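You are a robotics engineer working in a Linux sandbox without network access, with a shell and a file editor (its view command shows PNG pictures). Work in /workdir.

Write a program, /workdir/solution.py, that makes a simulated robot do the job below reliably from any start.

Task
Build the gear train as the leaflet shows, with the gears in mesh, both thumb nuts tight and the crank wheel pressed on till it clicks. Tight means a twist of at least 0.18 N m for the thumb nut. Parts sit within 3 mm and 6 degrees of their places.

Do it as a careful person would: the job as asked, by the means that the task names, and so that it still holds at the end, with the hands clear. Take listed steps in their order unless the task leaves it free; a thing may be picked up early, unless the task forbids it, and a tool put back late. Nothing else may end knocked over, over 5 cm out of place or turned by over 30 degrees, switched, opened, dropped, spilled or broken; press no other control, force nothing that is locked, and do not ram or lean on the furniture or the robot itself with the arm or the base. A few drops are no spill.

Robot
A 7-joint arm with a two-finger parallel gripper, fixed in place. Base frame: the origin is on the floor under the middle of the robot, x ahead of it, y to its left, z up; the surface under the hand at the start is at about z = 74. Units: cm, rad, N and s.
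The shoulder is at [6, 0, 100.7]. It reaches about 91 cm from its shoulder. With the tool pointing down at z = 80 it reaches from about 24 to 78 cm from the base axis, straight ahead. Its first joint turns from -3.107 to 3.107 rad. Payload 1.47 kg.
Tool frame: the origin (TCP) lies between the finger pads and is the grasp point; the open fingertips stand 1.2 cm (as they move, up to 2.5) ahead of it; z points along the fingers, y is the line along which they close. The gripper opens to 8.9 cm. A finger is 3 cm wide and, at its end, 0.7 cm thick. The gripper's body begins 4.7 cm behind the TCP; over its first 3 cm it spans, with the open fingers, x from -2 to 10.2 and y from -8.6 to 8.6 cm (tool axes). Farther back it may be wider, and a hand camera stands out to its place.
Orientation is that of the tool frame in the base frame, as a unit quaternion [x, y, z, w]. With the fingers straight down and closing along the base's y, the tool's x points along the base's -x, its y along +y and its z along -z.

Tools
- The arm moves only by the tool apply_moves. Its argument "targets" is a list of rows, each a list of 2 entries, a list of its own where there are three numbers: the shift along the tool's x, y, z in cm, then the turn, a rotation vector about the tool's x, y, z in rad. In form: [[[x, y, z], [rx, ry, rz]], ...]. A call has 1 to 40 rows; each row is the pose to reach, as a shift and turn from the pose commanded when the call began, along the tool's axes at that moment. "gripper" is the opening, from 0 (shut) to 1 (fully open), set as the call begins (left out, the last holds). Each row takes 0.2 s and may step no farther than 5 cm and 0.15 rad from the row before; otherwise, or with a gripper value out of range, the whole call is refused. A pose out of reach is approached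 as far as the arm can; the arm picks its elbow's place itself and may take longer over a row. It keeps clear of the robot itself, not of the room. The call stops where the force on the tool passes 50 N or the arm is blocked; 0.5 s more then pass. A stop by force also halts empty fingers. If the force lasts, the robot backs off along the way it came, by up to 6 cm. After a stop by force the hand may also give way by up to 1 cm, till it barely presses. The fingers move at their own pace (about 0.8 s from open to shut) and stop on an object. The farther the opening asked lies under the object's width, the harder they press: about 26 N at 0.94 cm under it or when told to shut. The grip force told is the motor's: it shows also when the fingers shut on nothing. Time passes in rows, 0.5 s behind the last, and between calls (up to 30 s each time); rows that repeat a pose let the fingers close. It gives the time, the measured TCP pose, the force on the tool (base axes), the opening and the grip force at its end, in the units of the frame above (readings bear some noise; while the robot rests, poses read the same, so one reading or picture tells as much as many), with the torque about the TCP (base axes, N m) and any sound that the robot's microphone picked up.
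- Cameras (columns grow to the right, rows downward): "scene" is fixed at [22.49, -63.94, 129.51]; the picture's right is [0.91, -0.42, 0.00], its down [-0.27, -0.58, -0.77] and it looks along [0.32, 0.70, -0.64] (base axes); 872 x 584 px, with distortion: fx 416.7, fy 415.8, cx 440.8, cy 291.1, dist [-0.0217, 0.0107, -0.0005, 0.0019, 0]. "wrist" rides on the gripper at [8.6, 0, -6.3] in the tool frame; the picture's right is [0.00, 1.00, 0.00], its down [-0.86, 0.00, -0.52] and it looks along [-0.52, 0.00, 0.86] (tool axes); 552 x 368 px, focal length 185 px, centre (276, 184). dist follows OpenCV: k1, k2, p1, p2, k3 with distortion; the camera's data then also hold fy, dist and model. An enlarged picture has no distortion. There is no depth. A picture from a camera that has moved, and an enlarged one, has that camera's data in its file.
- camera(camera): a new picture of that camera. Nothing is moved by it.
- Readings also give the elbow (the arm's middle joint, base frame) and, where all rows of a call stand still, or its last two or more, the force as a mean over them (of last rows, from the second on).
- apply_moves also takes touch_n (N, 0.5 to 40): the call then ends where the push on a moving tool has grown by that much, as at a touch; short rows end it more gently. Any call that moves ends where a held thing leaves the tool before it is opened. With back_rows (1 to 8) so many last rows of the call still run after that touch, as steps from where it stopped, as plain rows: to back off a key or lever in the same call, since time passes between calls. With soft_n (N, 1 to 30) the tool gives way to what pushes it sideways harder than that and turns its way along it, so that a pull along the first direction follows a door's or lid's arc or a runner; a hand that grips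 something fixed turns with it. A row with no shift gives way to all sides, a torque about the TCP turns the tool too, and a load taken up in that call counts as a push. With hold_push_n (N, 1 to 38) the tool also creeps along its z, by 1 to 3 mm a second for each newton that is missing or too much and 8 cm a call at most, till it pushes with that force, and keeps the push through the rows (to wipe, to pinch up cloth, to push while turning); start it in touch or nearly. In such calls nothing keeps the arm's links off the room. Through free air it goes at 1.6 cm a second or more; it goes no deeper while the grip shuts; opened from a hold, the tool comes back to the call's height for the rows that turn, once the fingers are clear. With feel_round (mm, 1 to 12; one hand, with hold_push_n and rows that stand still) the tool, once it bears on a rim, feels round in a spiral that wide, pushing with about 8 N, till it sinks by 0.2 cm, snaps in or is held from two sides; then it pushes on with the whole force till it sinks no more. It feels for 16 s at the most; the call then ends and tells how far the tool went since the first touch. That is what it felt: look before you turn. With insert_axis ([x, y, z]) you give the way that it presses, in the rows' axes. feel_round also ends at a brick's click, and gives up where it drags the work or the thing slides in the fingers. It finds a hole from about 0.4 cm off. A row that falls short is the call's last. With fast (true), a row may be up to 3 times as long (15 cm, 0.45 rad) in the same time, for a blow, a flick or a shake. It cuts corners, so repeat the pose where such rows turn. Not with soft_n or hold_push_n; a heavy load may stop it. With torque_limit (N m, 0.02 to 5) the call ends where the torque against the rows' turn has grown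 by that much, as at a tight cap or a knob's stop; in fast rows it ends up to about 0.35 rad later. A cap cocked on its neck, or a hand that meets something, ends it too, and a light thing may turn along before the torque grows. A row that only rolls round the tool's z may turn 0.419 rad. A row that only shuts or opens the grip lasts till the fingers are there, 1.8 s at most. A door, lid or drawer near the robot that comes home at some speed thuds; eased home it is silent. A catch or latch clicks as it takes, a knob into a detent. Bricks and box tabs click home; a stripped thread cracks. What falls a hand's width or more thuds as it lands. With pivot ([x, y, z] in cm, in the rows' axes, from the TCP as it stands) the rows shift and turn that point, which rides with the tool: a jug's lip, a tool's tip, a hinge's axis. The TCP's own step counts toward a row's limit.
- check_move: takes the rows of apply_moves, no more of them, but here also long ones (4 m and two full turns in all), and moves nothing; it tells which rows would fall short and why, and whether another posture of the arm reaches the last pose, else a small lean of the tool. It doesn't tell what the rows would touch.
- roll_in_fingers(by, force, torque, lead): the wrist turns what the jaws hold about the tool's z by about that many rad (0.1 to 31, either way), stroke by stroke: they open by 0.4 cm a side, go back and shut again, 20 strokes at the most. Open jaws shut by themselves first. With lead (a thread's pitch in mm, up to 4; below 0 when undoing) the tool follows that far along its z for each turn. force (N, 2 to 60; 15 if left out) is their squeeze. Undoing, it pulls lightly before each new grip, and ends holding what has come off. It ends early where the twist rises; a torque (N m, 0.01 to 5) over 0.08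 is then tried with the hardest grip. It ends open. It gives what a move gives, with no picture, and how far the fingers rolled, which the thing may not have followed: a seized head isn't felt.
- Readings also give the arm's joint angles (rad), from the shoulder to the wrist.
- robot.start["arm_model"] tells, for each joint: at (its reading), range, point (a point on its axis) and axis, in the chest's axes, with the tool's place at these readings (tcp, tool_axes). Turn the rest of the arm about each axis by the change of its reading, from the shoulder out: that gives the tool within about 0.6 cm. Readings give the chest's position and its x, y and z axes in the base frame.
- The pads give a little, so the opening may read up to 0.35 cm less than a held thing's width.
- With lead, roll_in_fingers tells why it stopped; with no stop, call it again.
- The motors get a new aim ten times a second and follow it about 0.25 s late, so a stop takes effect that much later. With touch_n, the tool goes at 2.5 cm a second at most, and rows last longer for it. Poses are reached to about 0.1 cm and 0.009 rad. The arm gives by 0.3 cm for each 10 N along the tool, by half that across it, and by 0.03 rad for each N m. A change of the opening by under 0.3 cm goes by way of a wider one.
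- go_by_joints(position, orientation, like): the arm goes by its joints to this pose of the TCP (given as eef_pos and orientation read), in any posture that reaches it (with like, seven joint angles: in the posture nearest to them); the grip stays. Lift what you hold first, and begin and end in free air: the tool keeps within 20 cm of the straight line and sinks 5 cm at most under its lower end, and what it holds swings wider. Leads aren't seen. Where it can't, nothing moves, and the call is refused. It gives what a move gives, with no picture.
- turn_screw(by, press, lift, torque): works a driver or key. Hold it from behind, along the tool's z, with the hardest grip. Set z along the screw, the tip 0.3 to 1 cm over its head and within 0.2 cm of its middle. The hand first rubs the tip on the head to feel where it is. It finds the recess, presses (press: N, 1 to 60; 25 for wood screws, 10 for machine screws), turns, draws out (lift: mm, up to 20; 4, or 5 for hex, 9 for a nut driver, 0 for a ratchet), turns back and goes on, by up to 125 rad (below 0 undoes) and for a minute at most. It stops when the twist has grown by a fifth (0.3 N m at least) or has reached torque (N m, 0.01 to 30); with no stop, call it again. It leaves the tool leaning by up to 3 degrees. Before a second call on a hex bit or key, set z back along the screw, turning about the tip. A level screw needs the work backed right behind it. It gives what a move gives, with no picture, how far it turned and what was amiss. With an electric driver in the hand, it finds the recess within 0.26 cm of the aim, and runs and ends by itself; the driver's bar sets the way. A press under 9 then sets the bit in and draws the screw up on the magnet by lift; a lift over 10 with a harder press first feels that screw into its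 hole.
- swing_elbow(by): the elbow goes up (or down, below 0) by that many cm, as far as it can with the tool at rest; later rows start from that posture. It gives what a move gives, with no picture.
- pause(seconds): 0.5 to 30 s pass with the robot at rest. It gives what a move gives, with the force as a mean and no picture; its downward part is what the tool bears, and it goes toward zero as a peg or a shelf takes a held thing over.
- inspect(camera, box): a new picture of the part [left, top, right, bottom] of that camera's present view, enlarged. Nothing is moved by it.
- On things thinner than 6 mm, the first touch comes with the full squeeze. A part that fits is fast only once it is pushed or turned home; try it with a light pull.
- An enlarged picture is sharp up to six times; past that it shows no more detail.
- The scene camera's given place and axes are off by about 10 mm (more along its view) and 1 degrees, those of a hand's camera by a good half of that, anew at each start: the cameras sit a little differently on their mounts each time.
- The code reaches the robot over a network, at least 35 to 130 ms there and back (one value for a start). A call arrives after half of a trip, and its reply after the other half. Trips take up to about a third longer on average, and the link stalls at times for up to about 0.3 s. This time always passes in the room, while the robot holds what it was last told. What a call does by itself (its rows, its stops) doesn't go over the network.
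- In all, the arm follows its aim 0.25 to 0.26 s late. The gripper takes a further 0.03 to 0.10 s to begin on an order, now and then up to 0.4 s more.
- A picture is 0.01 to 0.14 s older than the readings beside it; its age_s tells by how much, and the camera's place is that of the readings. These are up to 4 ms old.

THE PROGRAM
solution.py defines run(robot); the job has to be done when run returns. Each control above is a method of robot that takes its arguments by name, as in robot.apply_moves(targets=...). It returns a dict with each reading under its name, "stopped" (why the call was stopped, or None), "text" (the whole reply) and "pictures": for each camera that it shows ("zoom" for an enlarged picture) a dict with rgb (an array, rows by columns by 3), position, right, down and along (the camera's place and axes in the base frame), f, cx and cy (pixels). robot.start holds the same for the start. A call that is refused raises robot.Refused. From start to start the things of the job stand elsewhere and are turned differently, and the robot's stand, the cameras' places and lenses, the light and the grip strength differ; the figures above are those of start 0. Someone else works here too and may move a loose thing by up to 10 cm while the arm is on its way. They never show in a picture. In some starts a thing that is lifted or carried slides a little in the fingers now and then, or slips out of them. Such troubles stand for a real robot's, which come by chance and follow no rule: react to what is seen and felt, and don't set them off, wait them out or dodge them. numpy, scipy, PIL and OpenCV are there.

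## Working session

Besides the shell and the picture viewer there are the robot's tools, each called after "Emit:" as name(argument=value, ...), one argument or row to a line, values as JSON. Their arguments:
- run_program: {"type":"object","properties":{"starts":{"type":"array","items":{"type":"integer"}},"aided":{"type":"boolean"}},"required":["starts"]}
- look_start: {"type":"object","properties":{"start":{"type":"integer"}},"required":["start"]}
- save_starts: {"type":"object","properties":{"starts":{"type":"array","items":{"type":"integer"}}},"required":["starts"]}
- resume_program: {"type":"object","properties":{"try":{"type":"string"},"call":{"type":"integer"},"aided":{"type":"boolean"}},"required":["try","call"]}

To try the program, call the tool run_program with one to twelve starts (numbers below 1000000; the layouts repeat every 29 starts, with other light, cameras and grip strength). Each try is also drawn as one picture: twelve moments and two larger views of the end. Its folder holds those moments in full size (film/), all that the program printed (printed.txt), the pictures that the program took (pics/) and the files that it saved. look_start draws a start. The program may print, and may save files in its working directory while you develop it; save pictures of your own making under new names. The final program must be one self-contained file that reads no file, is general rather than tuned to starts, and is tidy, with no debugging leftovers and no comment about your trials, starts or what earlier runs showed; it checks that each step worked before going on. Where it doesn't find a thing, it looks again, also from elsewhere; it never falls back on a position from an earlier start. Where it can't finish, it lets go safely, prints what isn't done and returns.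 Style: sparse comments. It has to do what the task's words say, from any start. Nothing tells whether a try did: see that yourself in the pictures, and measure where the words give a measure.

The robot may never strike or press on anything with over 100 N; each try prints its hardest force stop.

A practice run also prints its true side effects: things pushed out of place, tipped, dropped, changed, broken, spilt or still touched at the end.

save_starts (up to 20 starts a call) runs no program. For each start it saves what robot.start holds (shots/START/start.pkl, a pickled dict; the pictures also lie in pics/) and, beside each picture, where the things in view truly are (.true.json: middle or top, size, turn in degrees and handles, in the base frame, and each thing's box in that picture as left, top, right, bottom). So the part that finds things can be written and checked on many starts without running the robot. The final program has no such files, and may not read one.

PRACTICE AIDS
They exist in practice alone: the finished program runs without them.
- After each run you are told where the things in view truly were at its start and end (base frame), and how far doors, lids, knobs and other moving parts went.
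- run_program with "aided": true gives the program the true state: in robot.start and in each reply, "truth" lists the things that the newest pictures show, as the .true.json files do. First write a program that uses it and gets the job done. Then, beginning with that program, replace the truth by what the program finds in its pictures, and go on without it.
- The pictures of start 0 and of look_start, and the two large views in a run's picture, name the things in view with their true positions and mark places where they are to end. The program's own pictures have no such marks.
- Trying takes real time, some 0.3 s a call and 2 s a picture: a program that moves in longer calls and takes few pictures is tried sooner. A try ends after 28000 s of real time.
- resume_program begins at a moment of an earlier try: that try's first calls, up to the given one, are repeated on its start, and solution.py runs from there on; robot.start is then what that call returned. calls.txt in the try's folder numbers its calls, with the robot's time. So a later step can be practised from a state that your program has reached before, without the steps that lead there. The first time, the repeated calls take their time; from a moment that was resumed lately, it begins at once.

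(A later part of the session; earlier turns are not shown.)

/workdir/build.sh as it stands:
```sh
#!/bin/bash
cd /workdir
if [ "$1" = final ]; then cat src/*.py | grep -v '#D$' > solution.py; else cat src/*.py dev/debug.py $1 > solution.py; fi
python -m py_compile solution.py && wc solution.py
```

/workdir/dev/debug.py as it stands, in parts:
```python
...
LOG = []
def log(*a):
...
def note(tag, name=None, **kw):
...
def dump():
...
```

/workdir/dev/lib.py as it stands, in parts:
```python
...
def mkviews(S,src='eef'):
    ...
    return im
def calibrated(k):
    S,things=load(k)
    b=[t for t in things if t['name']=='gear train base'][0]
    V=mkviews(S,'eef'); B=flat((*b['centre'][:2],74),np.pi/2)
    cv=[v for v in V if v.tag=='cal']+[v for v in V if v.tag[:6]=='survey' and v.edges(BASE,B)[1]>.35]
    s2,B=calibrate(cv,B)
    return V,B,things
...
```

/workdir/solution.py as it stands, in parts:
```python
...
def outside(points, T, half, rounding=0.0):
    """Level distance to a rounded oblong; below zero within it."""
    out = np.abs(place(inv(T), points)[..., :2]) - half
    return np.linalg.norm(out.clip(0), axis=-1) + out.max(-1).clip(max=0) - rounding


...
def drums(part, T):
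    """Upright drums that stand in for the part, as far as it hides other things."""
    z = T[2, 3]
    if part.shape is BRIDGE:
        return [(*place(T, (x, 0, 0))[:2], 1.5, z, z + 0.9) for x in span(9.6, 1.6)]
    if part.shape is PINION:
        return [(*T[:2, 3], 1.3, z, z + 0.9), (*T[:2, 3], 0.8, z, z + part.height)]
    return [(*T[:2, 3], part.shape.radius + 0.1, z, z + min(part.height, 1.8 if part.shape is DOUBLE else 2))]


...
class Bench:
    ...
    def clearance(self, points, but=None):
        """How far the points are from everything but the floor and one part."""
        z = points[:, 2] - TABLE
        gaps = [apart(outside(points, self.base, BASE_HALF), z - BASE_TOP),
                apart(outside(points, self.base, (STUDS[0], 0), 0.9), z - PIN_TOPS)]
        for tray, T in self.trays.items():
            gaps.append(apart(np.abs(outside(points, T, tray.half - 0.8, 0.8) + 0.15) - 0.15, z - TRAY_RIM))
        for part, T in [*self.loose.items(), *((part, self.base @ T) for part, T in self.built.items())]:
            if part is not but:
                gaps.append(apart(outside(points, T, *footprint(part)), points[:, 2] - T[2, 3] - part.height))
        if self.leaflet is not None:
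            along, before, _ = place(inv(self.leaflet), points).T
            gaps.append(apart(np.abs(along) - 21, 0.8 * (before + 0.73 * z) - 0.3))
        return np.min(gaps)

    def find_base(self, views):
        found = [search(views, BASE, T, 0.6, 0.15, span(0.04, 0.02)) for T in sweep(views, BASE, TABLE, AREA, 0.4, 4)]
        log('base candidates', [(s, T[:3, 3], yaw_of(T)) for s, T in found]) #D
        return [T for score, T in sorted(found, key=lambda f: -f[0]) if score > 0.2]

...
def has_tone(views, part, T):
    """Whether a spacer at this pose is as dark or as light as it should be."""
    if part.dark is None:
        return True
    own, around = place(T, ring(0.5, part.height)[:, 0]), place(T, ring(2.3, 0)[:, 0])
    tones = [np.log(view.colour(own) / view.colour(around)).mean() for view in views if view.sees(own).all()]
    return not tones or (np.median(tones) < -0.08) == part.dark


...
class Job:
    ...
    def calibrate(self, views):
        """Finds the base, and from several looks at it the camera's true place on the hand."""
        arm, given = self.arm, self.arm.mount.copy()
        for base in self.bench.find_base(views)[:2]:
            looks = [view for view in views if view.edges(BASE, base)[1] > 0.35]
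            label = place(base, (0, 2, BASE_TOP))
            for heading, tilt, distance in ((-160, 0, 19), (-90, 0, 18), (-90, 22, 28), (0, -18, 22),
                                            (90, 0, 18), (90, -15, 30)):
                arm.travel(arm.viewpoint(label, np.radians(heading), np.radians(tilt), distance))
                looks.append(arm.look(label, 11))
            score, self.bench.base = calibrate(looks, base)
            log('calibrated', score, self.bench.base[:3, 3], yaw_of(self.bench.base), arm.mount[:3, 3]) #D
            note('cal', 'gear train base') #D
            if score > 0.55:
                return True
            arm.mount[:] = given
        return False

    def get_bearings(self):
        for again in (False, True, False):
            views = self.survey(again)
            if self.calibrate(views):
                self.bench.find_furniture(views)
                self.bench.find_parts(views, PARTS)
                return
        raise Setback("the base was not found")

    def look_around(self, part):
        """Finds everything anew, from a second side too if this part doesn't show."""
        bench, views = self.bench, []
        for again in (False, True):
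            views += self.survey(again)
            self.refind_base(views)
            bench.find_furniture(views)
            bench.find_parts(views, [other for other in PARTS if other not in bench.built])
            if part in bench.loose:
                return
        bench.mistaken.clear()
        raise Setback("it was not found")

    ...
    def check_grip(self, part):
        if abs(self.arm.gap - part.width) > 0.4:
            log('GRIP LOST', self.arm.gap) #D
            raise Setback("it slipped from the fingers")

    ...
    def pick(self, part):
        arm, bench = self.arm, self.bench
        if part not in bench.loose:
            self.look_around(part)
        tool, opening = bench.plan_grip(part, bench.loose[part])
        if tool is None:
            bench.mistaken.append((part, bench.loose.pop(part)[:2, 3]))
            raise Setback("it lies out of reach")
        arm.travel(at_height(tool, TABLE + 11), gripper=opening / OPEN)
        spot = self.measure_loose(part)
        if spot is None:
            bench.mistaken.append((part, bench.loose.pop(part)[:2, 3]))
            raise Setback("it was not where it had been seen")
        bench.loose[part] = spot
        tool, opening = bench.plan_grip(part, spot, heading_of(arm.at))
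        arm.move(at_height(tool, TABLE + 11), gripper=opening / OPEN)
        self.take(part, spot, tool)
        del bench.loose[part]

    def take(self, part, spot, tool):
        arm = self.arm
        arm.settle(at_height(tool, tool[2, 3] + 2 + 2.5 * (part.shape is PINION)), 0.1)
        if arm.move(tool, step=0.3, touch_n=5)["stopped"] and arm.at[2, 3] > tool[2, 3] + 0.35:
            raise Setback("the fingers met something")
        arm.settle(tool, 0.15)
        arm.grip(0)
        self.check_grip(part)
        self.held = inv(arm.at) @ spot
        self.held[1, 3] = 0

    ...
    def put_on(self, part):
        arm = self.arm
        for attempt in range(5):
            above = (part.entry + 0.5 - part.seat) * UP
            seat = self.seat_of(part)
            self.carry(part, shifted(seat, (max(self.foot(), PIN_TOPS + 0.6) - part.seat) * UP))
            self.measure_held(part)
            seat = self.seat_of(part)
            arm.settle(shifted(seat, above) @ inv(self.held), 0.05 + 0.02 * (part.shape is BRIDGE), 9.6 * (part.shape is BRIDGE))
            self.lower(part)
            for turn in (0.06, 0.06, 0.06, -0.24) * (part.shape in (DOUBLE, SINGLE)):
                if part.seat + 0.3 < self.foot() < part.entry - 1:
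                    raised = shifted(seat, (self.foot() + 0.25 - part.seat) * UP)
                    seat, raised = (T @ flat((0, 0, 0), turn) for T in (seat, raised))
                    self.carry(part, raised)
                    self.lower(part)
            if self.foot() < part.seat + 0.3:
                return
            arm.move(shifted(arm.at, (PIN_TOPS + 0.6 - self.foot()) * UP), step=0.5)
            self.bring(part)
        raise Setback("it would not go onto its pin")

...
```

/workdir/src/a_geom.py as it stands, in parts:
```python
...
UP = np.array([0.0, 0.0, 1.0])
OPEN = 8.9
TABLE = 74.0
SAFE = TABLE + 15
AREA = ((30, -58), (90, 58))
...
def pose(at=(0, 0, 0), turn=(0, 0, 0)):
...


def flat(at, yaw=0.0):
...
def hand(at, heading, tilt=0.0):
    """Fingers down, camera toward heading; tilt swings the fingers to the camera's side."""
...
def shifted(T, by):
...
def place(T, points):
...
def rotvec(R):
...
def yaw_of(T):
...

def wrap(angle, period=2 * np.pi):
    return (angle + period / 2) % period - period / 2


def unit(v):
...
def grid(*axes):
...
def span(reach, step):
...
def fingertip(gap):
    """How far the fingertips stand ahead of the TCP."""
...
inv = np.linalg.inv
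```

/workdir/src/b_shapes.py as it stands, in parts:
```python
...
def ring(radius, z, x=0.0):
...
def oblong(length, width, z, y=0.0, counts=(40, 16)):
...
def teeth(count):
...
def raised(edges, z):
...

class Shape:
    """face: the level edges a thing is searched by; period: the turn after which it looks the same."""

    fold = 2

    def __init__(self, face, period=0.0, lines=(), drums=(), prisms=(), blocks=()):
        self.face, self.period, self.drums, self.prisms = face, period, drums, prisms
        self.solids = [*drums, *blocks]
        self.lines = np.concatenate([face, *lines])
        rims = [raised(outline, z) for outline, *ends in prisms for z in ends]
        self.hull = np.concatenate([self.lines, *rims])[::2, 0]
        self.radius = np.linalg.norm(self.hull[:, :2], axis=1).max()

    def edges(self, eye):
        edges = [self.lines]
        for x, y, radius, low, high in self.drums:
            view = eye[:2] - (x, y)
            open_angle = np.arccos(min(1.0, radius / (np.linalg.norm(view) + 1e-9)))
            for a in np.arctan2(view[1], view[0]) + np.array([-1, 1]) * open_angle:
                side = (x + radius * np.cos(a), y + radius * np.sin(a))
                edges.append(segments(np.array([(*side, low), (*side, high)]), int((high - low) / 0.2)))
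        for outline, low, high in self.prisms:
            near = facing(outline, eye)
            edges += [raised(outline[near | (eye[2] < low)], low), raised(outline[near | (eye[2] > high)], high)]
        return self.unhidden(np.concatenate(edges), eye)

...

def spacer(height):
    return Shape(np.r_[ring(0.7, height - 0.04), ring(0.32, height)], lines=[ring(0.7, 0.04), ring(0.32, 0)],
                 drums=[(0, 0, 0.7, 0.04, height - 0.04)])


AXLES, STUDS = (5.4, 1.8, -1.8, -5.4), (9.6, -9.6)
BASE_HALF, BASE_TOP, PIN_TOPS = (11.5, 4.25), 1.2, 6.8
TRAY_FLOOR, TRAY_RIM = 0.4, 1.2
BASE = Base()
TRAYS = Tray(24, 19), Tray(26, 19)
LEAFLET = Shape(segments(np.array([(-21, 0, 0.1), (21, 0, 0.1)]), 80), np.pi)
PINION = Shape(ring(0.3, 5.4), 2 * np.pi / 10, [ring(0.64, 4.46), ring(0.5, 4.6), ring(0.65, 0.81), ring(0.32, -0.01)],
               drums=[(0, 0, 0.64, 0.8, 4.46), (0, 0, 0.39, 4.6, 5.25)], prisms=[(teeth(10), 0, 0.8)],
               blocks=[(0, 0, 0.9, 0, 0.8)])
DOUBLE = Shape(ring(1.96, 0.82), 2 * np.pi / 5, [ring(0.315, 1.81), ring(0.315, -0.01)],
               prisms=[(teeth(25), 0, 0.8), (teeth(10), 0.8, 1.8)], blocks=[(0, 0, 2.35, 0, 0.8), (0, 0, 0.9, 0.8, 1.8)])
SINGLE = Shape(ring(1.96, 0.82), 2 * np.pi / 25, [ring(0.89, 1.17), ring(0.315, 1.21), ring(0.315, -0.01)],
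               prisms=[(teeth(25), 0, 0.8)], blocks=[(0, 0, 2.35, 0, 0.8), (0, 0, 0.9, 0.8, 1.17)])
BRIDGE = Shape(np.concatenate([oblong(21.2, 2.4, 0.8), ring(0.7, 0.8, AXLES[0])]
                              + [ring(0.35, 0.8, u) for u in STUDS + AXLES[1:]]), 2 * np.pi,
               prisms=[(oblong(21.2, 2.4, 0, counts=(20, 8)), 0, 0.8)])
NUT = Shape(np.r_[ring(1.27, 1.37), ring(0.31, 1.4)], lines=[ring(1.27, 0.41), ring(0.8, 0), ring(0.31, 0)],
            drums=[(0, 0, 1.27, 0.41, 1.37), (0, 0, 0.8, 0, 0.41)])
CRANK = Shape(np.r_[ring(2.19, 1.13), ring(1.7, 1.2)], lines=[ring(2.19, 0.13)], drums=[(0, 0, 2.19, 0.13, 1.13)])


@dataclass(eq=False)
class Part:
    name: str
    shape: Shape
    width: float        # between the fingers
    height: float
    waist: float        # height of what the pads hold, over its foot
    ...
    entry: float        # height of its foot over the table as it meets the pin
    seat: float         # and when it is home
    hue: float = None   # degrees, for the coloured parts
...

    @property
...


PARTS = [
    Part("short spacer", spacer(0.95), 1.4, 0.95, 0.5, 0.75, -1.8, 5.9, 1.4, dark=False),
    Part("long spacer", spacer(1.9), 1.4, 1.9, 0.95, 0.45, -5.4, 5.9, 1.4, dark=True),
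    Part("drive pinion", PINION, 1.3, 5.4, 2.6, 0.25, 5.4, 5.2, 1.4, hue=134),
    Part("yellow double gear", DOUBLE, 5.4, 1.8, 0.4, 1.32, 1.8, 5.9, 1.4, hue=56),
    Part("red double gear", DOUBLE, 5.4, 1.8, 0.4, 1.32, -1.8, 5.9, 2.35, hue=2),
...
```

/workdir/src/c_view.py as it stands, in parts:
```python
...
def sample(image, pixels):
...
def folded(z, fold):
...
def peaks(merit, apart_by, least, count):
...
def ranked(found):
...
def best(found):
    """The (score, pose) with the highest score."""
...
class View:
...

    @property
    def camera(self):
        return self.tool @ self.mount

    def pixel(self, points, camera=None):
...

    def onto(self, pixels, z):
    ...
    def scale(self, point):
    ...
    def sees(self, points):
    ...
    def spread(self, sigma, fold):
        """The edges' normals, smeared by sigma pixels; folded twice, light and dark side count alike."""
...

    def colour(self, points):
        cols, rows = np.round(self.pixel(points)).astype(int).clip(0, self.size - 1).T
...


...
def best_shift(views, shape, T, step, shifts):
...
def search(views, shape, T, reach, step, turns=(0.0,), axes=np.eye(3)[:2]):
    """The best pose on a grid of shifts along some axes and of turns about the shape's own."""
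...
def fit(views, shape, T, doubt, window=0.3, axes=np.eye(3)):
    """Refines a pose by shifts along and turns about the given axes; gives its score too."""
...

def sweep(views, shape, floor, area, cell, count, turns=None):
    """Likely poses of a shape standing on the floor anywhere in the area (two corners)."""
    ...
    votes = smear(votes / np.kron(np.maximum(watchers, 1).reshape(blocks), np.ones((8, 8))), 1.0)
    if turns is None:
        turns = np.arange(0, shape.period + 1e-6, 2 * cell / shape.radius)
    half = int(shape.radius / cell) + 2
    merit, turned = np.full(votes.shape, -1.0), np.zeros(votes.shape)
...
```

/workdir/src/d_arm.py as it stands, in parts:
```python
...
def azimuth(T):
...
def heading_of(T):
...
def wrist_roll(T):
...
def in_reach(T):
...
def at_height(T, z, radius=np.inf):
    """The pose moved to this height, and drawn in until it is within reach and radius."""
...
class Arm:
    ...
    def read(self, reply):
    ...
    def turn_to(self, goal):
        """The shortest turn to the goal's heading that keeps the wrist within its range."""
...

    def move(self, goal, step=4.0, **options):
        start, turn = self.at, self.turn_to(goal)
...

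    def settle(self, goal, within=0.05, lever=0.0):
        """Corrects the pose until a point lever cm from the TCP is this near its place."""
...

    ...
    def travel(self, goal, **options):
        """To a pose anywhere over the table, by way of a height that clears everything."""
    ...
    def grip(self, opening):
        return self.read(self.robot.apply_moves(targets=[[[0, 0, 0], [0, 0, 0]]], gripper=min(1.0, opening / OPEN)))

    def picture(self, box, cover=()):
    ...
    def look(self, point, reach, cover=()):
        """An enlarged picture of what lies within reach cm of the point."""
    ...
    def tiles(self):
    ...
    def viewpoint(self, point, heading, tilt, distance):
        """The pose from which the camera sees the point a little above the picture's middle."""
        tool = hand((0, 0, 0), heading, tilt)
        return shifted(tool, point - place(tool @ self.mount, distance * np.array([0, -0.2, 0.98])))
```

```bash
cd /workdir && cp -r src /workdir/dev/src_old && python - <<'E'
s=open('src/a_geom.py').read()
s=s.replace('''def wrap(angle''','''def lean_of(T):
    return np.arccos(np.clip(T[2, 2], -1, 1))


def wrap(angle''')
open('src/a_geom.py','w').write(s)

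s=open('src/b_shapes.py').read()
a=s.index('class Shape:'); b=s.index('    def edges(self, eye):')
s=s[:a]+'''class Shape:
    """face: the level edges a thing is searched by; period: the turn after which it looks the same;
    rough: what it looks like out of focus."""

    fold = 2

    def __init__(self, face, period=0.0, lines=(), drums=(), prisms=(), blocks=(), rough=None):
        self.face, self.period, self.drums, self.prisms = face, period, drums, prisms
        self.rough = rough or self
        self.solids = [*drums, *blocks]
        self.lines = np.concatenate([face, *lines])
        rims = [raised(outline, z) for outline, *ends in prisms for z in ends]
        self.hull = np.concatenate([self.lines, *rims])[::2, 0]
        self.radius = np.linalg.norm(self.hull[:, :2], axis=1).max()
        self.spins = (np.arange(0, period + 1e-6, 0.12 / self.radius) if self.radius < 5 else
                      np.r_[span(0.04, 0.02), np.pi + span(0.04, 0.02)])

'''+s[b:]
a=s.index('def spacer(height)'); b=s.index('AXLES, STUDS =')
s=s[:a]+'''def stack(*drums):
    """Plain drums (radius, bottom, top) on one axis."""
    return Shape(np.concatenate([ring(radius, z) for radius, *ends in drums for z in ends]),
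                 drums=[(0, 0, *drum) for drum in drums])


def spacer(height):
    return Shape(np.r_[ring(0.7, height - 0.04), ring(0.32, height)], lines=[ring(0.7, 0.04), ring(0.32, 0)],
                 drums=[(0, 0, 0.7, 0.04, height - 0.04)])


'''+s[b:]
a=s.index('PINION = Shape('); b=s.index('@dataclass')
s=s[:a]+'''PINION = Shape(ring(0.3, 5.4), 2 * np.pi / 10, [ring(0.64, 4.46), ring(0.5, 4.6), ring(0.65, 0.81), ring(0.32, -0.01)],
               drums=[(0, 0, 0.64, 0.8, 4.46), (0, 0, 0.39, 4.6, 5.25)], prisms=[(teeth(10), 0, 0.8)],
               blocks=[(0, 0, 0.9, 0, 0.8)], rough=stack((1.05, 0, 0.8), (0.64, 0.8, 4.5), (0.4, 4.5, 5.4)))
DOUBLE = Shape(ring(1.96, 0.82), 2 * np.pi / 5, [ring(0.315, 1.81), ring(0.315, -0.01)],
               prisms=[(teeth(25), 0, 0.8), (teeth(10), 0.8, 1.8)],
               blocks=[(0, 0, 2.35, 0, 0.8), (0, 0, 0.9, 0.8, 1.8)], rough=stack((2.52, 0, 0.8), (1.03, 0.8, 1.8)))
SINGLE = Shape(ring(1.96, 0.82), 2 * np.pi / 25, [ring(0.89, 1.17), ring(0.315, 1.21), ring(0.315, -0.01)],
               prisms=[(teeth(25), 0, 0.8)], blocks=[(0, 0, 2.35, 0, 0.8), (0, 0, 0.9, 0.8, 1.17)],
               rough=stack((2.52, 0, 0.8)))
BRIDGE = Shape(np.concatenate([oblong(21.2, 2.4, 0.8), ring(0.7, 0.8, AXLES[0])]
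                              + [ring(0.35, 0.8, u) for u in STUDS + AXLES[1:]]), 2 * np.pi,
               prisms=[(oblong(21.2, 2.4, 0, counts=(20, 8)), 0, 0.8)],
               rough=Shape(oblong(21.2, 2.4, 0.4, counts=(24, 4))))
NUT = Shape(np.r_[ring(1.27, 1.37), ring(0.31, 1.4)], lines=[ring(1.27, 0.41), ring(0.8, 0), ring(0.31, 0)],
            drums=[(0, 0, 1.27, 0.41, 1.37), (0, 0, 0.8, 0, 0.41)])
CRANK = Shape(np.r_[ring(2.19, 1.13), ring(1.7, 1.2)], 2 * np.pi, [ring(2.19, 0.13), ring(0.5, 2.93, 1.4)],
              drums=[(0, 0, 2.19, 0.13, 1.13), (1.4, 0, 0.5, 1.2, 2.93)], rough=stack((2.19, 0.1, 1.15)))


'''+s[b:]
s=s.replace('''    @property
    def reversible(self):
        return self.dark is not None or self.shape is BRIDGE
''','''    def __post_init__(self):
        self.reversible = self.dark is not None or self.shape is BRIDGE
        self.home = self.seat - 0.6 * (self.shape is NUT)
        self.middle = self.height / 2 * UP
        self.size = np.linalg.norm(self.shape.hull - self.middle, axis=1).max()
        self.flip = pose(2 * self.waist * UP, (np.pi, 0, 0))
''')
s=s.replace("seat: float         # and when it is home","seat: float         # and when it has come to rest there")
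open('src/b_shapes.py','w').write(s)

s=open('src/c_view.py').read()
s=s.replace('''    def colour(self, points):''','''    def shrunk(self, by):
        cx, cy = (self.centre + 0.5) / by
        rgb = cv2.resize(self.rgb, None, fx=1 / by, fy=1 / by, interpolation=cv2.INTER_AREA)
        return View(dict(rgb=rgb, f=self.f / by, cx=cx, cy=cy), self.tool, self.gap, self.mount, self.cover)

    def colour(self, points):''')
s+='''

def hunt(views, part, at, reach, rise):
    """The pose of a part that lies anyhow within reach of a place, up to rise cm over the table."""
    shape, rough = part.shape, part.shape.rough
    blurred = [view.shrunk(4 if shape is BRIDGE else 8) for view in views]
    step = max(0.22, 1.5 / blurred[0].scale(np.r_[at, TABLE]))
    shifts = grid(span(reach, step), span(reach, step), span(rise / 2, step))
    fine = 1.4 * step / part.size
    if shape is BRIDGE:
        attitudes = grid(np.arange(0, np.pi, fine), span(0.4, fine), span(1.2, 0.6))
    else:
        attitudes = [(yaw, lean, 0) for lean in np.linspace(0, np.pi, int(np.pi / fine) + 1)
                     for yaw in np.arange(0, 2 * np.pi, fine / max(np.sin(lean), 0.01))]
    found = []
    for turn in Rotation.from_euler("ZYX", attitudes).as_rotvec():
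        T = pose(turn=turn) @ pose(-part.middle)
        T = shifted(T, (*at, TABLE + rise / 2 - place(T, rough.hull)[:, 2].min()))
        found.append(best_shift(blurred, rough, T, step, shifts))
    starts = []
    for _, T in ranked(fit(blurred, rough, T, (1, 1, 1, 0.2, 0.2, 0.2), 2 * step) for _, T in ranked(found)[:40]):
        if len(starts) < 4 and all(np.abs((T - other)[:3, 2:]).max() > 0.15 for other in starts):
            starts.append(T)
    starts = [search(views, shape, U, 0.2, 0.1, shape.spins, np.eye(3)) for T in starts for U in (T, T @ part.flip)]
    log('  hunt', part.name, at, 'rough', ranked(found)[0][0], [s for s, _ in starts]) #D
    return best(fit(views, shape, T, (0.3, 0.3, 0.3, 0.1, 0.1, 0.1), 0.2) for _, T in starts)


def novelties(before, after, z, size, cell=0.4):
    """Scored places at this height where the later pictures show edges that the earlier ones don't."""
    low = np.array(AREA[0], float)
    votes = np.zeros(((AREA[1] - low) / cell).astype(int))
    probes, watchers = np.r_[low, z] + cell * grid(*map(range, votes.shape), [0]), 0
    for view in after:
        old = min(before, key=lambda o: np.abs(o.camera - view.camera).sum() + np.abs(o.centre - view.centre).sum())
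        rows, cols = np.nonzero(np.abs(view.crests) > 0.3)
        crest, points = view.crests[rows, cols], view.onto(np.c_[cols, rows], z)
        known = (sample(old.spread(2, 2), old.pixel(points)) * folded(crest, 2).conj()).real
        index = np.rint((points[:, :2] - low) / cell).astype(int)
        keep = ((index >= 0) & (index < votes.shape)).all(1) & view.sees(points) & old.sees(points)
        length = (np.abs(crest) - 3 * known.clip(0)).clip(0) * np.linalg.norm(points - view.camera[:3, 3], axis=1) / view.f
        np.add.at(votes, tuple(index[keep].T), length[keep])
        watchers = watchers + view.sees(probes)
    votes /= np.maximum(watchers, 1).reshape(votes.shape)
    merit = cv2.GaussianBlur(votes, (0, 0), 0.7 * size / cell) * size / cell ** 2
    return [(merit[tuple(p)], low + cell * p) for p in peaks(merit, (size + 1) / cell, 0.1, 8)]
'''
open('src/c_view.py','w').write(s)

s=open('src/d_arm.py').read()
a=s.index('    def move(self'); b=s.index('    def settle(')
s=s[:a]+'''    def path(self, goal, step):
        start, turn = self.at, self.turn_to(goal)
        shift, lean = goal[:3, 3] - start[:3, 3], rotvec(inv(flat((0, 0, 0), turn) @ start) @ goal)
        count = int(max(1, np.ceil(np.linalg.norm(shift) / step), np.ceil((abs(turn) + np.linalg.norm(lean)) / 0.14)))
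        return np.array([flat(start[:3, 3] + k * shift, k * turn) @ pose(turn=rotvec(start)) @ pose(turn=k * lean)
                         for k in np.arange(1, count + 1) / count])

    def follow(self, path, **options):
        start, path = self.at, np.r_[path, path[-1:]]
        swing = len(path) * np.linalg.norm(rotvec(inv(start) @ path[0]))
        for leg in np.array_split(path, max(len(path) // 40, int(swing / 2.8)) + 1):
            rows = [[T[:3, 3].tolist(), rotvec(T).tolist()] for T in inv(start) @ leg]
            reply = self.read(self.robot.apply_moves(targets=rows, **options))
            start = leg[-1]
            log('  move', start[:3, 3], len(rows), options, 'err', self.at[:3, 3] - start[:3, 3], rotvec(self.at @ inv(start)), reply) #D
            if reply["stopped"]:
                break
        return reply

    def move(self, goal, step=4.0, **options):
        return self.follow(self.path(goal, step), **options)

'''+s[b:]
s=s.replace('''        return self.read(self.robot.apply_moves(targets=[[[0, 0, 0], [0, 0, 0]]], gripper=min(1.0, opening / OPEN)))
''','''        self.read(self.robot.apply_moves(targets=[[[0, 0, 0], [0, 0, 0]]], gripper=min(1.0, opening / OPEN)))
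''')
s=s.replace('''        return shifted(tool, point - place(tool @ self.mount, distance * np.array([0, -0.2, 0.98])))''','''        tool = shifted(tool, point - place(tool @ self.mount, distance * np.array([0, -0.2, 0.98])))
        return at_height(tool, tool[2, 3])''')
open('src/d_arm.py','w').write(s)
E
cat > src/e_bench.py <<'E'


# What is known of the things on the table.

def outside(points, T, half, rounding=0.0):
    """Level distance to a rounded oblong; below zero within it."""
    out = np.abs(place(inv(T), points)[..., :2]) - half
    return np.linalg.norm(out.clip(0), axis=-1) + out.max(-1).clip(max=0) - rounding


def apart(side, over):
    return np.where((side > 0) & (over > 0), np.hypot(side, over), np.maximum(side, over))


def footprint(part):
    return ((10.6, 1.2), 0.0) if part.shape is BRIDGE else ((0, 0), part.shape.radius)


def drums(part, T):
    """Upright drums that stand in for the part, as far as it hides other things."""
    z = T[2, 3]
    if part.shape is BRIDGE:
        return [(*place(T, (x, 0, 0))[:2], 1.5, z, z + 0.9) for x in span(9.6, 1.6)]
    return [(*place(T, (x, y, 0))[:2], 1.1 * radius + 0.2, z + low, z + high + 0.1)
            for x, y, radius, low, high in part.shape.solids]


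def hand_points(opening, closed):
    """The fingers before and after they close, the underside of the gripper's body, and the wrist."""
    points = [grid(np.linspace(-2, 10.2, 9), span(8.6, 1.72), [-4.7]), ring(4.3, -7.7)[::6, 0]]
    points += [ring(5.1, -z)[::7, 0] for z in range(12, 33, 3)]
    for gap in (opening, closed):
        for above, thick in ((0, 0.75), (0.5, 1.0), (1, 1.4), (2, 1.9), (3.2, 2.5), (4.5, 3.5)):
            sides = gap / 2 + np.array([0, 0.5, 1]) * thick
            points.append(grid(span(1.5, 0.5), np.r_[sides, -sides], [fingertip(gap) - above]))
    return np.concatenate(points)


def has_tone(views, part, T):
    """Whether a spacer at this pose is as dark or as light as it should be."""
    if part.dark is None:
        return True
    own, around = place(T, ring(0.5, part.height)[:, 0]), place(T, ring(2.3, 0)[:, 0])
    tones = [np.log(view.colour(own) / view.colour(around)).mean() for view in views if view.sees(own).all()]
    return not tones or (np.median(tones) < -0.08) == part.dark


def blobs(views, part, cell=0.2):
    """Scored places where the pictures show a patch of the part's colour and size."""
    white = np.median(np.concatenate([view.rgb[::8, ::8].reshape(-1, 3) for view in views]), 0) + 10
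    low = np.array(AREA[0], float)
    size = ((AREA[1] - low) / cell).astype(int)
    middle, radius = (2.0, 1.2) if part.shape is PINION else (0.9, 2.5)
    points = np.r_[low, TABLE + middle] + cell * grid(range(size[0]), range(size[1]), [0])
    votes, watchers = np.zeros(len(points)), np.zeros(len(points))
    for view in views:
        seen = view.sees(points)
        cols, rows = np.rint(view.pixel(points[seen])).astype(int).T
        chroma = np.log((cv2.blur(view.rgb, (3, 3))[rows, cols] + 10.0) / white) @ np.exp(2j * np.pi * np.arange(3) / 3)
        miss = wrap(np.angle(chroma) - np.radians(part.hue)) / np.radians(25)
        votes[seen] += np.exp(-miss ** 4) * np.clip((np.abs(chroma) - 0.2) / 0.3, 0, 1)
        watchers[seen] += 1
    votes = (votes / np.maximum(watchers, 1)).reshape(size)
    distance = np.hypot(*np.meshgrid(*[span(radius + 1.6, cell)] * 2))
    disc, around = distance < radius, (distance > radius + 0.6) & (distance < radius + 1.6)
    merit = cv2.filter2D(votes, -1, disc / disc.sum() - around / around.sum())
    return [(merit[tuple(p)], low + cell * p) for p in peaks(merit, 2 / cell, 0.12, 5)]


def base_candidates(views):
    """Likely poses of the base; each picture is matched by itself, as the camera's mount may be off."""
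    found = []
    for T in sweep(views, BASE, TABLE, AREA, 0.4, 5):
        near = sorted(views, key=lambda view: -view.edges(BASE, T)[1])[:3]
        matches = [search([view], BASE, T, 1.2, 0.15, span(0.04, 0.02)) for view in near]
        found.append((np.mean([score for score, _ in matches]), matches[0][1]))
    log('base candidates', [(s, T[:3, 3], yaw_of(T)) for s, T in found]) #D
    return [T for score, T in ranked(found) if score > 0.2]


def as_gripped(part, held):
    """The part's pose in the hand once the closing fingers have centred it and set it square."""
    waist, axis = place(held, part.waist * UP), held[:3, 2]
    return pose(waist * (1, 0, 1), np.cross(axis, unit(axis * (1, 0, 1)))) @ pose(-waist) @ held


def plan_release(part, held, points):
    """The tilt of the hand at which the part, let go on the table, best comes to stand; and its cost."""
    tilts = np.arange(-0.6, 1.41, 0.05)
    ups = np.array([np.sin(tilts), 0 * tilts, -np.cos(tilts)])
    rising = held[:3, 2] @ ups
    lean = np.arccos(np.clip(np.abs(rising) if part.reversible else rising, -1, 1))
    drop = ((place(held, part.shape.hull) @ ups).min(0) - (points @ ups).min(0) + 0.1).clip(0)
    costs = 8 * (lean - 0.3 * part.topple).clip(0) + 4 * (lean > 0.85 * part.topple) + lean + 6 * drop
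    return costs.min(), tilts[costs.argmin()]


class Bench:
    def __init__(self):
        self.base = self.leaflet = None
        self.trays = {}     # tray: its pose
        self.loose = {}     # part: its pose
        self.built = {}     # part: its pose on the base
        self.lain = []      # places where things have been seen to lie

    def floor(self, at):
        point = np.r_[at[:2], 0]
        if outside(point, self.base, BASE_HALF) < 0:
            return TABLE + BASE_TOP
        return TABLE + TRAY_FLOOR * any(outside(point, T, tray.half) < 0 for tray, T in self.trays.items())

    def from_pins(self, points):
        return outside(points, self.base, (STUDS[0], 0))

    def parts(self, but=None):
        """The parts that stand about or are built in, with their poses."""
        known = {**self.loose, **{part: self.base @ T for part, T in self.built.items()}}
        return [(part, T) for part, T in known.items() if part is not but]

    def cover(self, but=None):
        return [drum for part, T in self.parts(but) for drum in drums(part, T)]

    def clearance(self, points, but=None):
        """How far the points are from everything but the floor and one part."""
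        z = points[:, 2] - TABLE
        gaps = [apart(outside(points, self.base, BASE_HALF), z - BASE_TOP), apart(self.from_pins(points) - 0.3, z - 6.4)]
        gaps += [apart(outside(points, self.base @ pose((u, 0, 0)), (0, 0), 0.9), z - 4.6) for u in STUDS]
        for tray, T in self.trays.items():
            gaps.append(apart(np.abs(outside(points, T, tray.half - 0.8, 0.8) + 0.15) - 0.15, z - TRAY_RIM))
        for part, T in self.parts(but):
            gaps.append(apart(outside(points, T, *footprint(part)), points[:, 2] - T[2, 3] - part.height))
        if self.leaflet is not None:
            along, before, _ = place(inv(self.leaflet), points).T
            gaps.append(apart(np.abs(along) - 21, 0.8 * (before + 0.73 * z) - 0.3))
        return np.min(gaps)

    def find_furniture(self, views):
        for tray in TRAYS:
            starts = [search(views, tray, T, 0.6, 0.1, span(0.02, 0.01))[1]
                      for T in sweep(views, tray.outline, TABLE, AREA, 0.4, 3, np.arange(0, np.pi, 0.05))]
            score, T = best(fit(views, tray, T, (1, 1, 0, 0, 0, 0.1), 0.2) for T in starts)
            if score > 0.25:
                self.trays[tray] = T
        behind_base = self.base[:2, 3] + np.array([(12, -40), (34, 40)])
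        edges = [fit(views, LEAFLET, T, (1, 0, 0, 0, 0, 0.1), 0.4)
                 for T in sweep(views, LEAFLET, TABLE, behind_base, 0.3, 4, np.pi / 2 + span(0.4, 0.02))]
        edges = [T for score, T in edges if score > 0.8 * max(0.5, best(edges)[0])]
        self.leaflet = min(edges, key=lambda T: T[0, 3], default=self.leaflet)
        log('trays', [(T[:2, 3], yaw_of(T)) for T in self.trays.values()], 'leaflet', self.leaflet is not None and (self.leaflet[:2, 3], yaw_of(self.leaflet))) #D

    def is_free(self, at):
        """Whether a part that isn't yet accounted for could lie here."""
        point = np.r_[at[:2], TABLE]
        if self.leaflet is not None:
            along, before, _ = place(inv(self.leaflet), point)
            if abs(along) < 24 and before < 0.3:
                return False
        return all(outside(point, T, *footprint(other)) > 0.4 for other, T in self.loose.items())

    def candidates(self, views, part):
        """Poses at which the pictures may show the part standing upright, the likeliest first."""
        shape, found = part.shape, []
        if part.hue is not None:
            for score, at in blobs(views, part):
                T = flat((*at, self.floor(at)))
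                found.append((score + 0.3, search(views, shape, T, 1.8, 0.15, shape.spins)[1] if shape is PINION else T))
        else:
            cell, turns = (0.4, np.arange(0, np.pi, 0.06)) if shape is BRIDGE else (0.1, [0])
            for T in sweep(views, shape, TABLE + TRAY_FLOOR / 2, AREA, cell, 12, turns):
                T[2, 3] = self.floor(T[:3, 3])
                near = [view for view in views if view.edges(shape, T)[1] > 0.2]
                if near and self.is_free(T[:3, 3]):
                    _, T = search(near, shape, T, 0.4, 0.1, shape.spins[::2 if shape is CRANK else 1])
                    score, T = fit(near, shape, T, (0.3, 0.3, 0, 0, 0, 0.1 if shape.period else 0), 0.2)
                    found.append((score - 0.2 * (not has_tone(near, part, T)), T))
        found = [(score, T) for score, T in ranked(found) if score > 0.3]
        log('found', part.name, [(s, T[:3, 3]) for s, T in found[:3]]) #D
        return [T for _, T in found if self.is_free(T[:3, 3]) and self.from_pins(T[:3, 3]) > 1.2]

    def find_parts(self, views, parts):
        """Notes where the parts stand, the easily told ones first."""
        self.loose.clear()
        for part in sorted(parts, key=lambda part: -part.size):
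            for T in self.candidates(views, part)[:1]:
                self.loose[part] = T

    def plan_grip(self, part, spot, heading):
        """The hand's pose and opening that take the part with the most room, so that it can be stood upright."""
        upright, axis = lean_of(spot) < 0.01, spot[:3, 2]
        if part.shape is BRIDGE:
            ways = grid(yaw_of(spot) + np.array([0, np.pi]), [0], span(3.6, 1.8), [0])
        elif abs(axis[2]) > 0.98:
            ways = grid(heading + np.radians(np.arange(0, 360, 10)), [0], [0], span(1.0, 0.5))
        else:
            ways = grid(np.arctan2(axis[1], axis[0]) + np.array([0, np.pi]), span(0.3, 0.15), [0], span(1.0, 0.5))
        more = grid(span(0.3, 0.05) if upright else np.arange(-0.6, 1.2, 0.075), (1.4, 0.7))
        ways = np.c_[np.repeat(ways, len(more), 0), np.tile(more, (len(ways), 1))]
        turn, skew, along, offset, tilt, spare = ways.T
        costs = (0.15 * np.abs(wrap(turn - heading)) + 4 * np.abs(skew) + 0.4 * np.abs(along) + 1.5 * np.abs(offset)
                 + 0.7 * (1.4 - spare) + (10 * np.abs(tilt) + 1.5 * (tilt < -0.12) if upright else np.abs(tilt)))
        hands = {spare: hand_points(part.width + spare, part.width) for spare in (1.4, 0.7)}
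        ground = min(place(spot, part.shape.hull)[:, 2].min(), spot[2, 3])
        least, choice = np.inf, (None, None)
        for i in np.argsort(costs):
            if costs[i] >= least:
                break
            turn, skew, along, offset, tilt, spare = ways[i]
            waist = place(spot, (along, 0, part.waist))
            tool = hand(waist, turn + skew, tilt) @ pose((offset, 0, 0.6 - fingertip(part.width)))
            back = max(0, ground + 0.15 - place(tool, hands[spare])[:, 2].min()) / np.cos(tilt)
            tool = tool @ pose((0, 0, -back))
            cost = costs[i] + 8 * max(0, back - 0.35 * upright)
            if back > 0.8 or abs(wrist_roll(tool)) > 2.85 or not in_reach(shifted(tool, 2 * UP)):
                continue
            if not upright:
                cost += plan_release(part, as_gripped(part, inv(tool) @ spot), hands[1.4])[0]
            if cost < least:
                room = self.clearance(place(tool, hands[spare]), part)
                cost += 4 * max(0, 0.7 - room) + 30 * max(0, 0.2 - room)
            if cost < least:
                least, choice = cost, (tool, part.width + spare)
                chosen = (ways[i], 'back', back, 'room', room, 'cost', cost) #D
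        if choice[0] is not None: log('grip', part.name, spot[:3, 3], lean_of(spot), chosen) #D
        return choice

    def plan_set_down(self, part, held, near):
        """The hand's pose that sets the part on a free piece of the table, as upright as it can."""
        points = hand_points(part.width + 1.4, part.width)
        _, tilt = plan_release(part, held, points)
        hull, middle = place(held, part.shape.hull), place(held, part.middle)
        low, high = np.min(self.lain, 0), np.max(self.lain, 0)
        found = []
        for at in grid(np.arange(low[0], high[0], 2.5), np.arange(low[1], high[1], 2.5)):
            spot = flat((*at, self.floor(at)))
            space = self.clearance(spot[None, :3, 3], part)
            if space < 1.5 + part.width / 2:
                continue
            for turn in (-2.1, -1.57, -1.1, 1.1, 1.57, 2.1):
                tool = hand((0, 0, 0), azimuth(spot) + turn, tilt)
                lowest = min(place(tool, hull)[:, 2].min(), place(tool, points)[:, 2].min() - 0.1)
                tool = shifted(tool, spot[:3, 3] - (*place(tool, middle)[:2], lowest))
                if in_reach(shifted(tool, 8 * UP)):
                    room = self.clearance(place(tool, np.r_[points, hull]), part)
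                    effort = 0.03 * np.linalg.norm((tool - near)[:2, 3]) + 0.2 * abs(wrist_roll(tool) - wrist_roll(near))
                    found.append((5 * min(room, 1.0) + 0.5 * min(space, 8) - effort, tool))
        log('set down', part.name, 'tilt', tilt, best(found)[0], best(found)[1] is not None and best(found)[1][:3, 3]) #D
        return best(found)[1]
E
python - <<'E'
s=open('/workdir/src/c_view.py').read()
s=s.replace("def sweep(views, shape, floor, area, cell, count, turns=None):","def sweep(views, shape, floor, area, cell, count, turns):")
s=s.replace('''    if turns is None:
        turns = np.arange(0, shape.period + 1e-6, 2 * cell / shape.radius)
''','')
open('/workdir/src/c_view.py','w').write(s)
s=open('/workdir/src/e_bench.py').read()
s=s.replace("sweep(views, BASE, TABLE, AREA, 0.4, 5)","sweep(views, BASE, TABLE, AREA, 0.4, 5, np.arange(0, 2 * np.pi, 0.06))")
open('/workdir/src/e_bench.py','w').write(s)
E
cat > src/f_job.py <<'E'


# The job.

class Setback(Exception):
    """A step went wrong; the part has to be looked for and taken anew."""


class Job:
    def __init__(self, robot):
        self.robot, self.arm, self.bench = robot, Arm(robot), Bench()
        self.first_views = None
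        self.held = None    # pose of the part in the tool's frame
        self.last = None    # where the part was last known to be
        self.clicked = False

    # Looking.

    def survey(self, again=False):
        stations = ([hand((52, y, TABLE + 30), np.arctan2(y, 46), 0.17) for y in (-24, 24)] if again else
                    [hand((50, y, TABLE + 33), heading) for y, heading in ((-27, np.pi), (0, -2.85), (27, np.pi))])
        views = []
        for station in stations[::-1] if self.arm.at[1, 3] > 0 else stations:
            self.arm.travel(station, gripper=1.0)
            self.arm.settle(station, 0.15)
            views += self.arm.tiles()
        note('survey', again=again) #D
        return views

    def calibrate(self, views):
        """Finds the base, and from several looks at it the camera's true place on the hand."""
        arm, given = self.arm, self.arm.mount.copy()
        for base in base_candidates(views)[:2]:
            looks = [view for view in views if view.edges(BASE, base)[1] > 0.35]
            label = place(base, (0, 2, BASE_TOP))
            for heading, tilt, distance in ((-160, 0, 19), (-90, 0, 18), (-90, 22, 28), (0, -18, 22),
                                            (90, 0, 18), (90, -15, 30)):
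                arm.travel(arm.viewpoint(label, np.radians(heading), np.radians(tilt), distance))
                looks.append(arm.look(label, 11))
            score, self.bench.base = calibrate(looks, base)
            log('calibrated', score, self.bench.base[:3, 3], yaw_of(self.bench.base), arm.mount[:3, 3]) #D
            note('cal', 'gear train base', pose=self.bench.base) #D
            if score > 0.55:
                return True
            arm.mount[:] = given
        return False

    def get_bearings(self):
        bench = self.bench
        self.first_views = views = self.survey()
        if not self.calibrate(views) and not self.calibrate(self.survey(again=True)):
            raise Setback("the base was not found")
        bench.find_furniture(views)
        bench.find_parts(views, PARTS)
        bench.lain = [T[:2, 3] for T in (bench.base, *bench.trays.values(), *bench.loose.values())]

    def locate(self, part):
        """Finds everything anew and looks closely at each place where this part may be."""
        bench, views = self.bench, []
        for again in (False, True):
            views += self.survey(again)
            score, base = best(fit(views, BASE, T, (1, 1, 0, 0, 0, 0.1), 0.5) for T in [bench.base, *base_candidates(views)])
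            if score > 0.3:
                bench.base = base
            bench.loose.clear()
            for view in views:
                view.cover = bench.cover()
            bench.find_furniture(views)
            bench.find_parts(views, [other for other in PARTS if other is not part and other not in bench.built])
            standing = [T[:2, 3] for T in bench.candidates(views, part)[:3]]
            others = [] if again else self.changed_places(views, part)
            tried = []
            for at in standing[:1] + others + standing[1:]:
                if all(np.linalg.norm(at - other) > 2 for other in tried):
                    tried.append(at)
                    if self.examine(part, at):
                        return
        raise Setback("it was not found")

    def changed_places(self, views, part):
        """Where something shows that was not there at first, and where the part was last."""
        bench, found = self.bench, []
        for height in (0.8, 3.0, 5.5):
            found += [(score, at) for score, at in novelties(self.first_views, views, TABLE + height, min(part.size, 5))
                      if bench.is_free(at) and (height < 1 or bench.from_pins(np.r_[at, 0]) < 4)]
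        log('novel', ranked(found)[:6], 'last', self.last) #D
        places = [at for _, at in ranked(found)[:6]]
        return places if self.last is None else [*places[:1], self.last, *places[1:]]

    def examine(self, part, at):
        """Looks from three sides whether the part lies here, and how."""
        arm, bench = self.arm, self.bench
        rise = PIN_TOPS if bench.from_pins(np.r_[at, 0]) < part.size + 3 else 1.6
        point = np.r_[at, TABLE + rise / 2 + min(part.size, 2) / 2]
        views = []
        for turn in (-2.7, -0.9, 1.6):
            arm.travel(arm.viewpoint(point, azimuth(flat(point)) + turn, -0.2, 21), gripper=1.0)
            views.append(arm.look(point, part.size + 2 + rise / 5, bench.cover(part)))
        score, T = hunt(views, part, at, max(2.5, part.size / 2), rise)
        log('examined', part.name, score, T[:3, 3], 'axis', T[:3, 2]) #D
        note('examine', part.name, pose=T, score=score, at=at, rise=rise) #D
        if score < 0.4:
            return False
        if part.reversible and T[2, 2] < 0:
            T = T @ part.flip
        if lean_of(T) < 0.12 - 0.08 * (part.shape is BRIDGE):
            floor = bench.floor(T[:3, 3])
            T = flat((*T[:2, 3], floor if T[2, 3] < floor + 0.15 else T[2, 3]), yaw_of(T))
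        bench.loose[part] = T
        return True

    def measure_base(self, part):
        """Looks where the base stands now."""
        arm, bench = self.arm, self.bench
        near = place(bench.base, (part.along, 0, part.home)) if self.held is None else (arm.at @ self.held)[:3, 3]
        cover = bench.cover(part) + drums(part, flat(near, yaw_of(bench.base)))
        point = place(bench.base, (part.along / 2, 1, BASE_TOP))
        for sight, reach, step, turn in ((11, 0.6, 0.15, 0.03), (40, 12, 0.3, 0.6)):
            view = arm.look(point, sight, cover)
            _, T = search([view], BASE, bench.base, reach, step, span(turn, step / 10))
            score, T = fit([view], BASE, T, (0.5, 0.5, 0, 0, 0, 0.05), 0.25)
            log('base', score, T[:3, 3], yaw_of(T), 'moved', T[:2, 3] - bench.base[:2, 3]) #D
            note('base', 'gear train base', pose=T, score=score) #D
            if score > 0.55:
                bench.base = T
                return
        raise Setback("the base was not where it had been")

    def measure_loose(self, part):
        """Looks from close by where the part lies; gives how far that is from where it was thought to be."""
        shape, spot = part.shape, self.bench.loose[part]
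        view = self.arm.look(place(spot, part.middle), part.size + 1.3)
        _, T = search([view], shape, spot, 0.96, 0.12, shape.spins)
        score, T = fit([view], shape, T, (0.3, 0.3, 0, 0, 0, 0.1 if shape.period or lean_of(spot) > 0.1 else 0), 0.15)
        log('loose', part.name, score, T[:3, 3], yaw_of(T), 'moved', T[:2, 3] - spot[:2, 3]) #D
        note('loose', part.name, pose=T, score=score) #D
        if score < 0.35:
            raise Setback("it was not where it had been seen")
        self.bench.loose[part] = T
        return np.linalg.norm((T - spot)[:2, 3])

    def measure_held(self, part):
        """Looks how the part sits between the fingers, where it can only have slid along the pads."""
        arm, shape = self.arm, part.shape
        was = arm.at @ self.held
        view = arm.look(place(was, part.middle), min(7.5, part.size + 0.6))
        across, axis = arm.at[:3, 1], was[:3, 2]
        axes = np.array([np.cross(across, axis), across, axis]).T
        spin = {PINION: 0.3, DOUBLE: 0.12, SINGLE: 0.12, CRANK: 0.1, BRIDGE: 0.02}.get(shape, 0)
        spins = span(spin, 0.1 / shape.radius)

        def refined(T, loosely):
            return fit([view], shape, T, (0.3, 0.05, 0.3 * loosely, 0, 0.1 * loosely, min(spin, 0.1)), 0.15, axes)

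        firm, T = refined(search([view], shape, was, 0.3, 0.1, spins, axes.T[:1])[1], False)
        turns = [pitch * was[:3, :3].T @ across + turn * UP for pitch in span(0.3, 0.1) for turn in spins]
        score, slid = refined(search([view], shape, was, 1.2, 0.1, turns, axes.T[[0, 2]])[1], True)
        log('held', part.name, 'firm', firm, (inv(arm.at) @ T)[:3, 3], 'slid', score, (inv(arm.at) @ slid)[:3, 3], 'pitch', rotvec(slid @ inv(was)) @ across, 'was', self.held[:3, 3], 'world', T[:3, 3], yaw_of(T)) #D
        if score > firm + 0.06:
            log('SLID') #D
            firm, T = score, slid
        note('held', part.name, pose=T, was=was, score=firm) #D
        if firm > 0.3:
            self.held = inv(arm.at) @ T

    def check_seat(self, part):
        """Looks whether the part is home on its pin, and notes it as built."""
        arm, bench, shape = self.arm, self.bench, part.shape
        self.measure_base(part)
        home = bench.base @ pose((part.along, 0, part.home))
        view = arm.look(place(home, part.middle), part.size + 1)
        _, T = search([view], shape, home, 0.7, 0.07, [0] if shape is BRIDGE else shape.spins, UP[None])
        score, T = fit([view], shape, T, (0.03, 0.03, 0.3, 0, 0, 0.05 if shape.period else 0), 0.12)
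        log('seated', part.name, score, (inv(home) @ T)[:3, 3], yaw_of(T)) #D
        note('seated', part.name, pose=T, score=score) #D
        if score < 0.35 or np.linalg.norm((T - home)[:3, 3]) > 0.3:
            raise Setback("it was not seen to sit on its pin")
        bench.built[part] = flat((part.along, 0, part.home), yaw_of(inv(bench.base) @ T))

    # Handling.

    def foot(self):
        return (self.arm.at @ self.held)[2, 3] - TABLE

    def check_grip(self, part):
        self.last = place(self.arm.at @ self.held, part.middle)[:2]
        if self.arm.gap < 0.3:
            self.held = None
            raise Setback("it slipped from the fingers")

    def carry(self, part, goal, **options):
        """Moves the hand, with the part in it, straight to this pose."""
        reply = self.arm.move(goal, **options)
        self.check_grip(part)
        return reply

    def glide(self, part, goal):
        """Carries the part to over this pose of the hand, as high as the things on the way ask for."""
        arm = self.arm
        path = arm.path(at_height(goal, arm.at[2, 3]), 1.5)
        load = np.r_[hand_points(part.width, part.width), place(self.held, part.shape.hull)]
        heights = []
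        for T in (arm.at, *path):
            points = place(T, load) - T[2, 3] * UP
            z = max([TABLE + 2.8 - points[:, 2].min(), *heights])
            while z < SAFE and self.bench.clearance(points + z * UP, part) < 0.9:
                z += 0.3
            heights.append(z)
        heights[-1] = max(heights[-1], goal[2, 3])
        for i in range(len(path))[::-1]:
            heights[i] = max(heights[i], heights[i + 1] - 1.5 * (i < len(path) - 1))
        if heights[0] > arm.at[2, 3] + 0.3:
            self.carry(part, at_height(arm.at, heights[0]), step=1.0)
        reply = arm.follow(np.array([at_height(T, max(z, arm.at[2, 3])) for T, z in zip(path, heights[1:])]))
        self.check_grip(part)
        if reply["stopped"]:
            raise Setback("the way was blocked")

    def heading_for(self, part):
        """The hand lies along the row of pins, with the camera toward the base's middle."""
        return yaw_of(self.bench.base) + np.pi * (part.along > 0)

    def pick(self, part):
        arm, bench = self.arm, self.bench
        self.last = place(bench.loose[part], part.middle)[:2]
        heading = self.heading_for(part)
        for attempt in range(5):
            tool, opening = bench.plan_grip(part, bench.loose[part], heading)
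            if tool is None:
                raise Setback("it lies out of reach")
            top = place(bench.loose[part], part.shape.hull)[:, 2].max()
            above = at_height(tool, max(tool[2, 3] + 2, top + 3.2))
            if attempt == 0:
                arm.travel(at_height(tool, max(TABLE + 11, above[2, 3] + 2)), gripper=opening / OPEN)
            else:
                arm.move(at_height(tool, max(TABLE + 11, above[2, 3])), gripper=opening / OPEN)
                arm.settle(above, 0.1)
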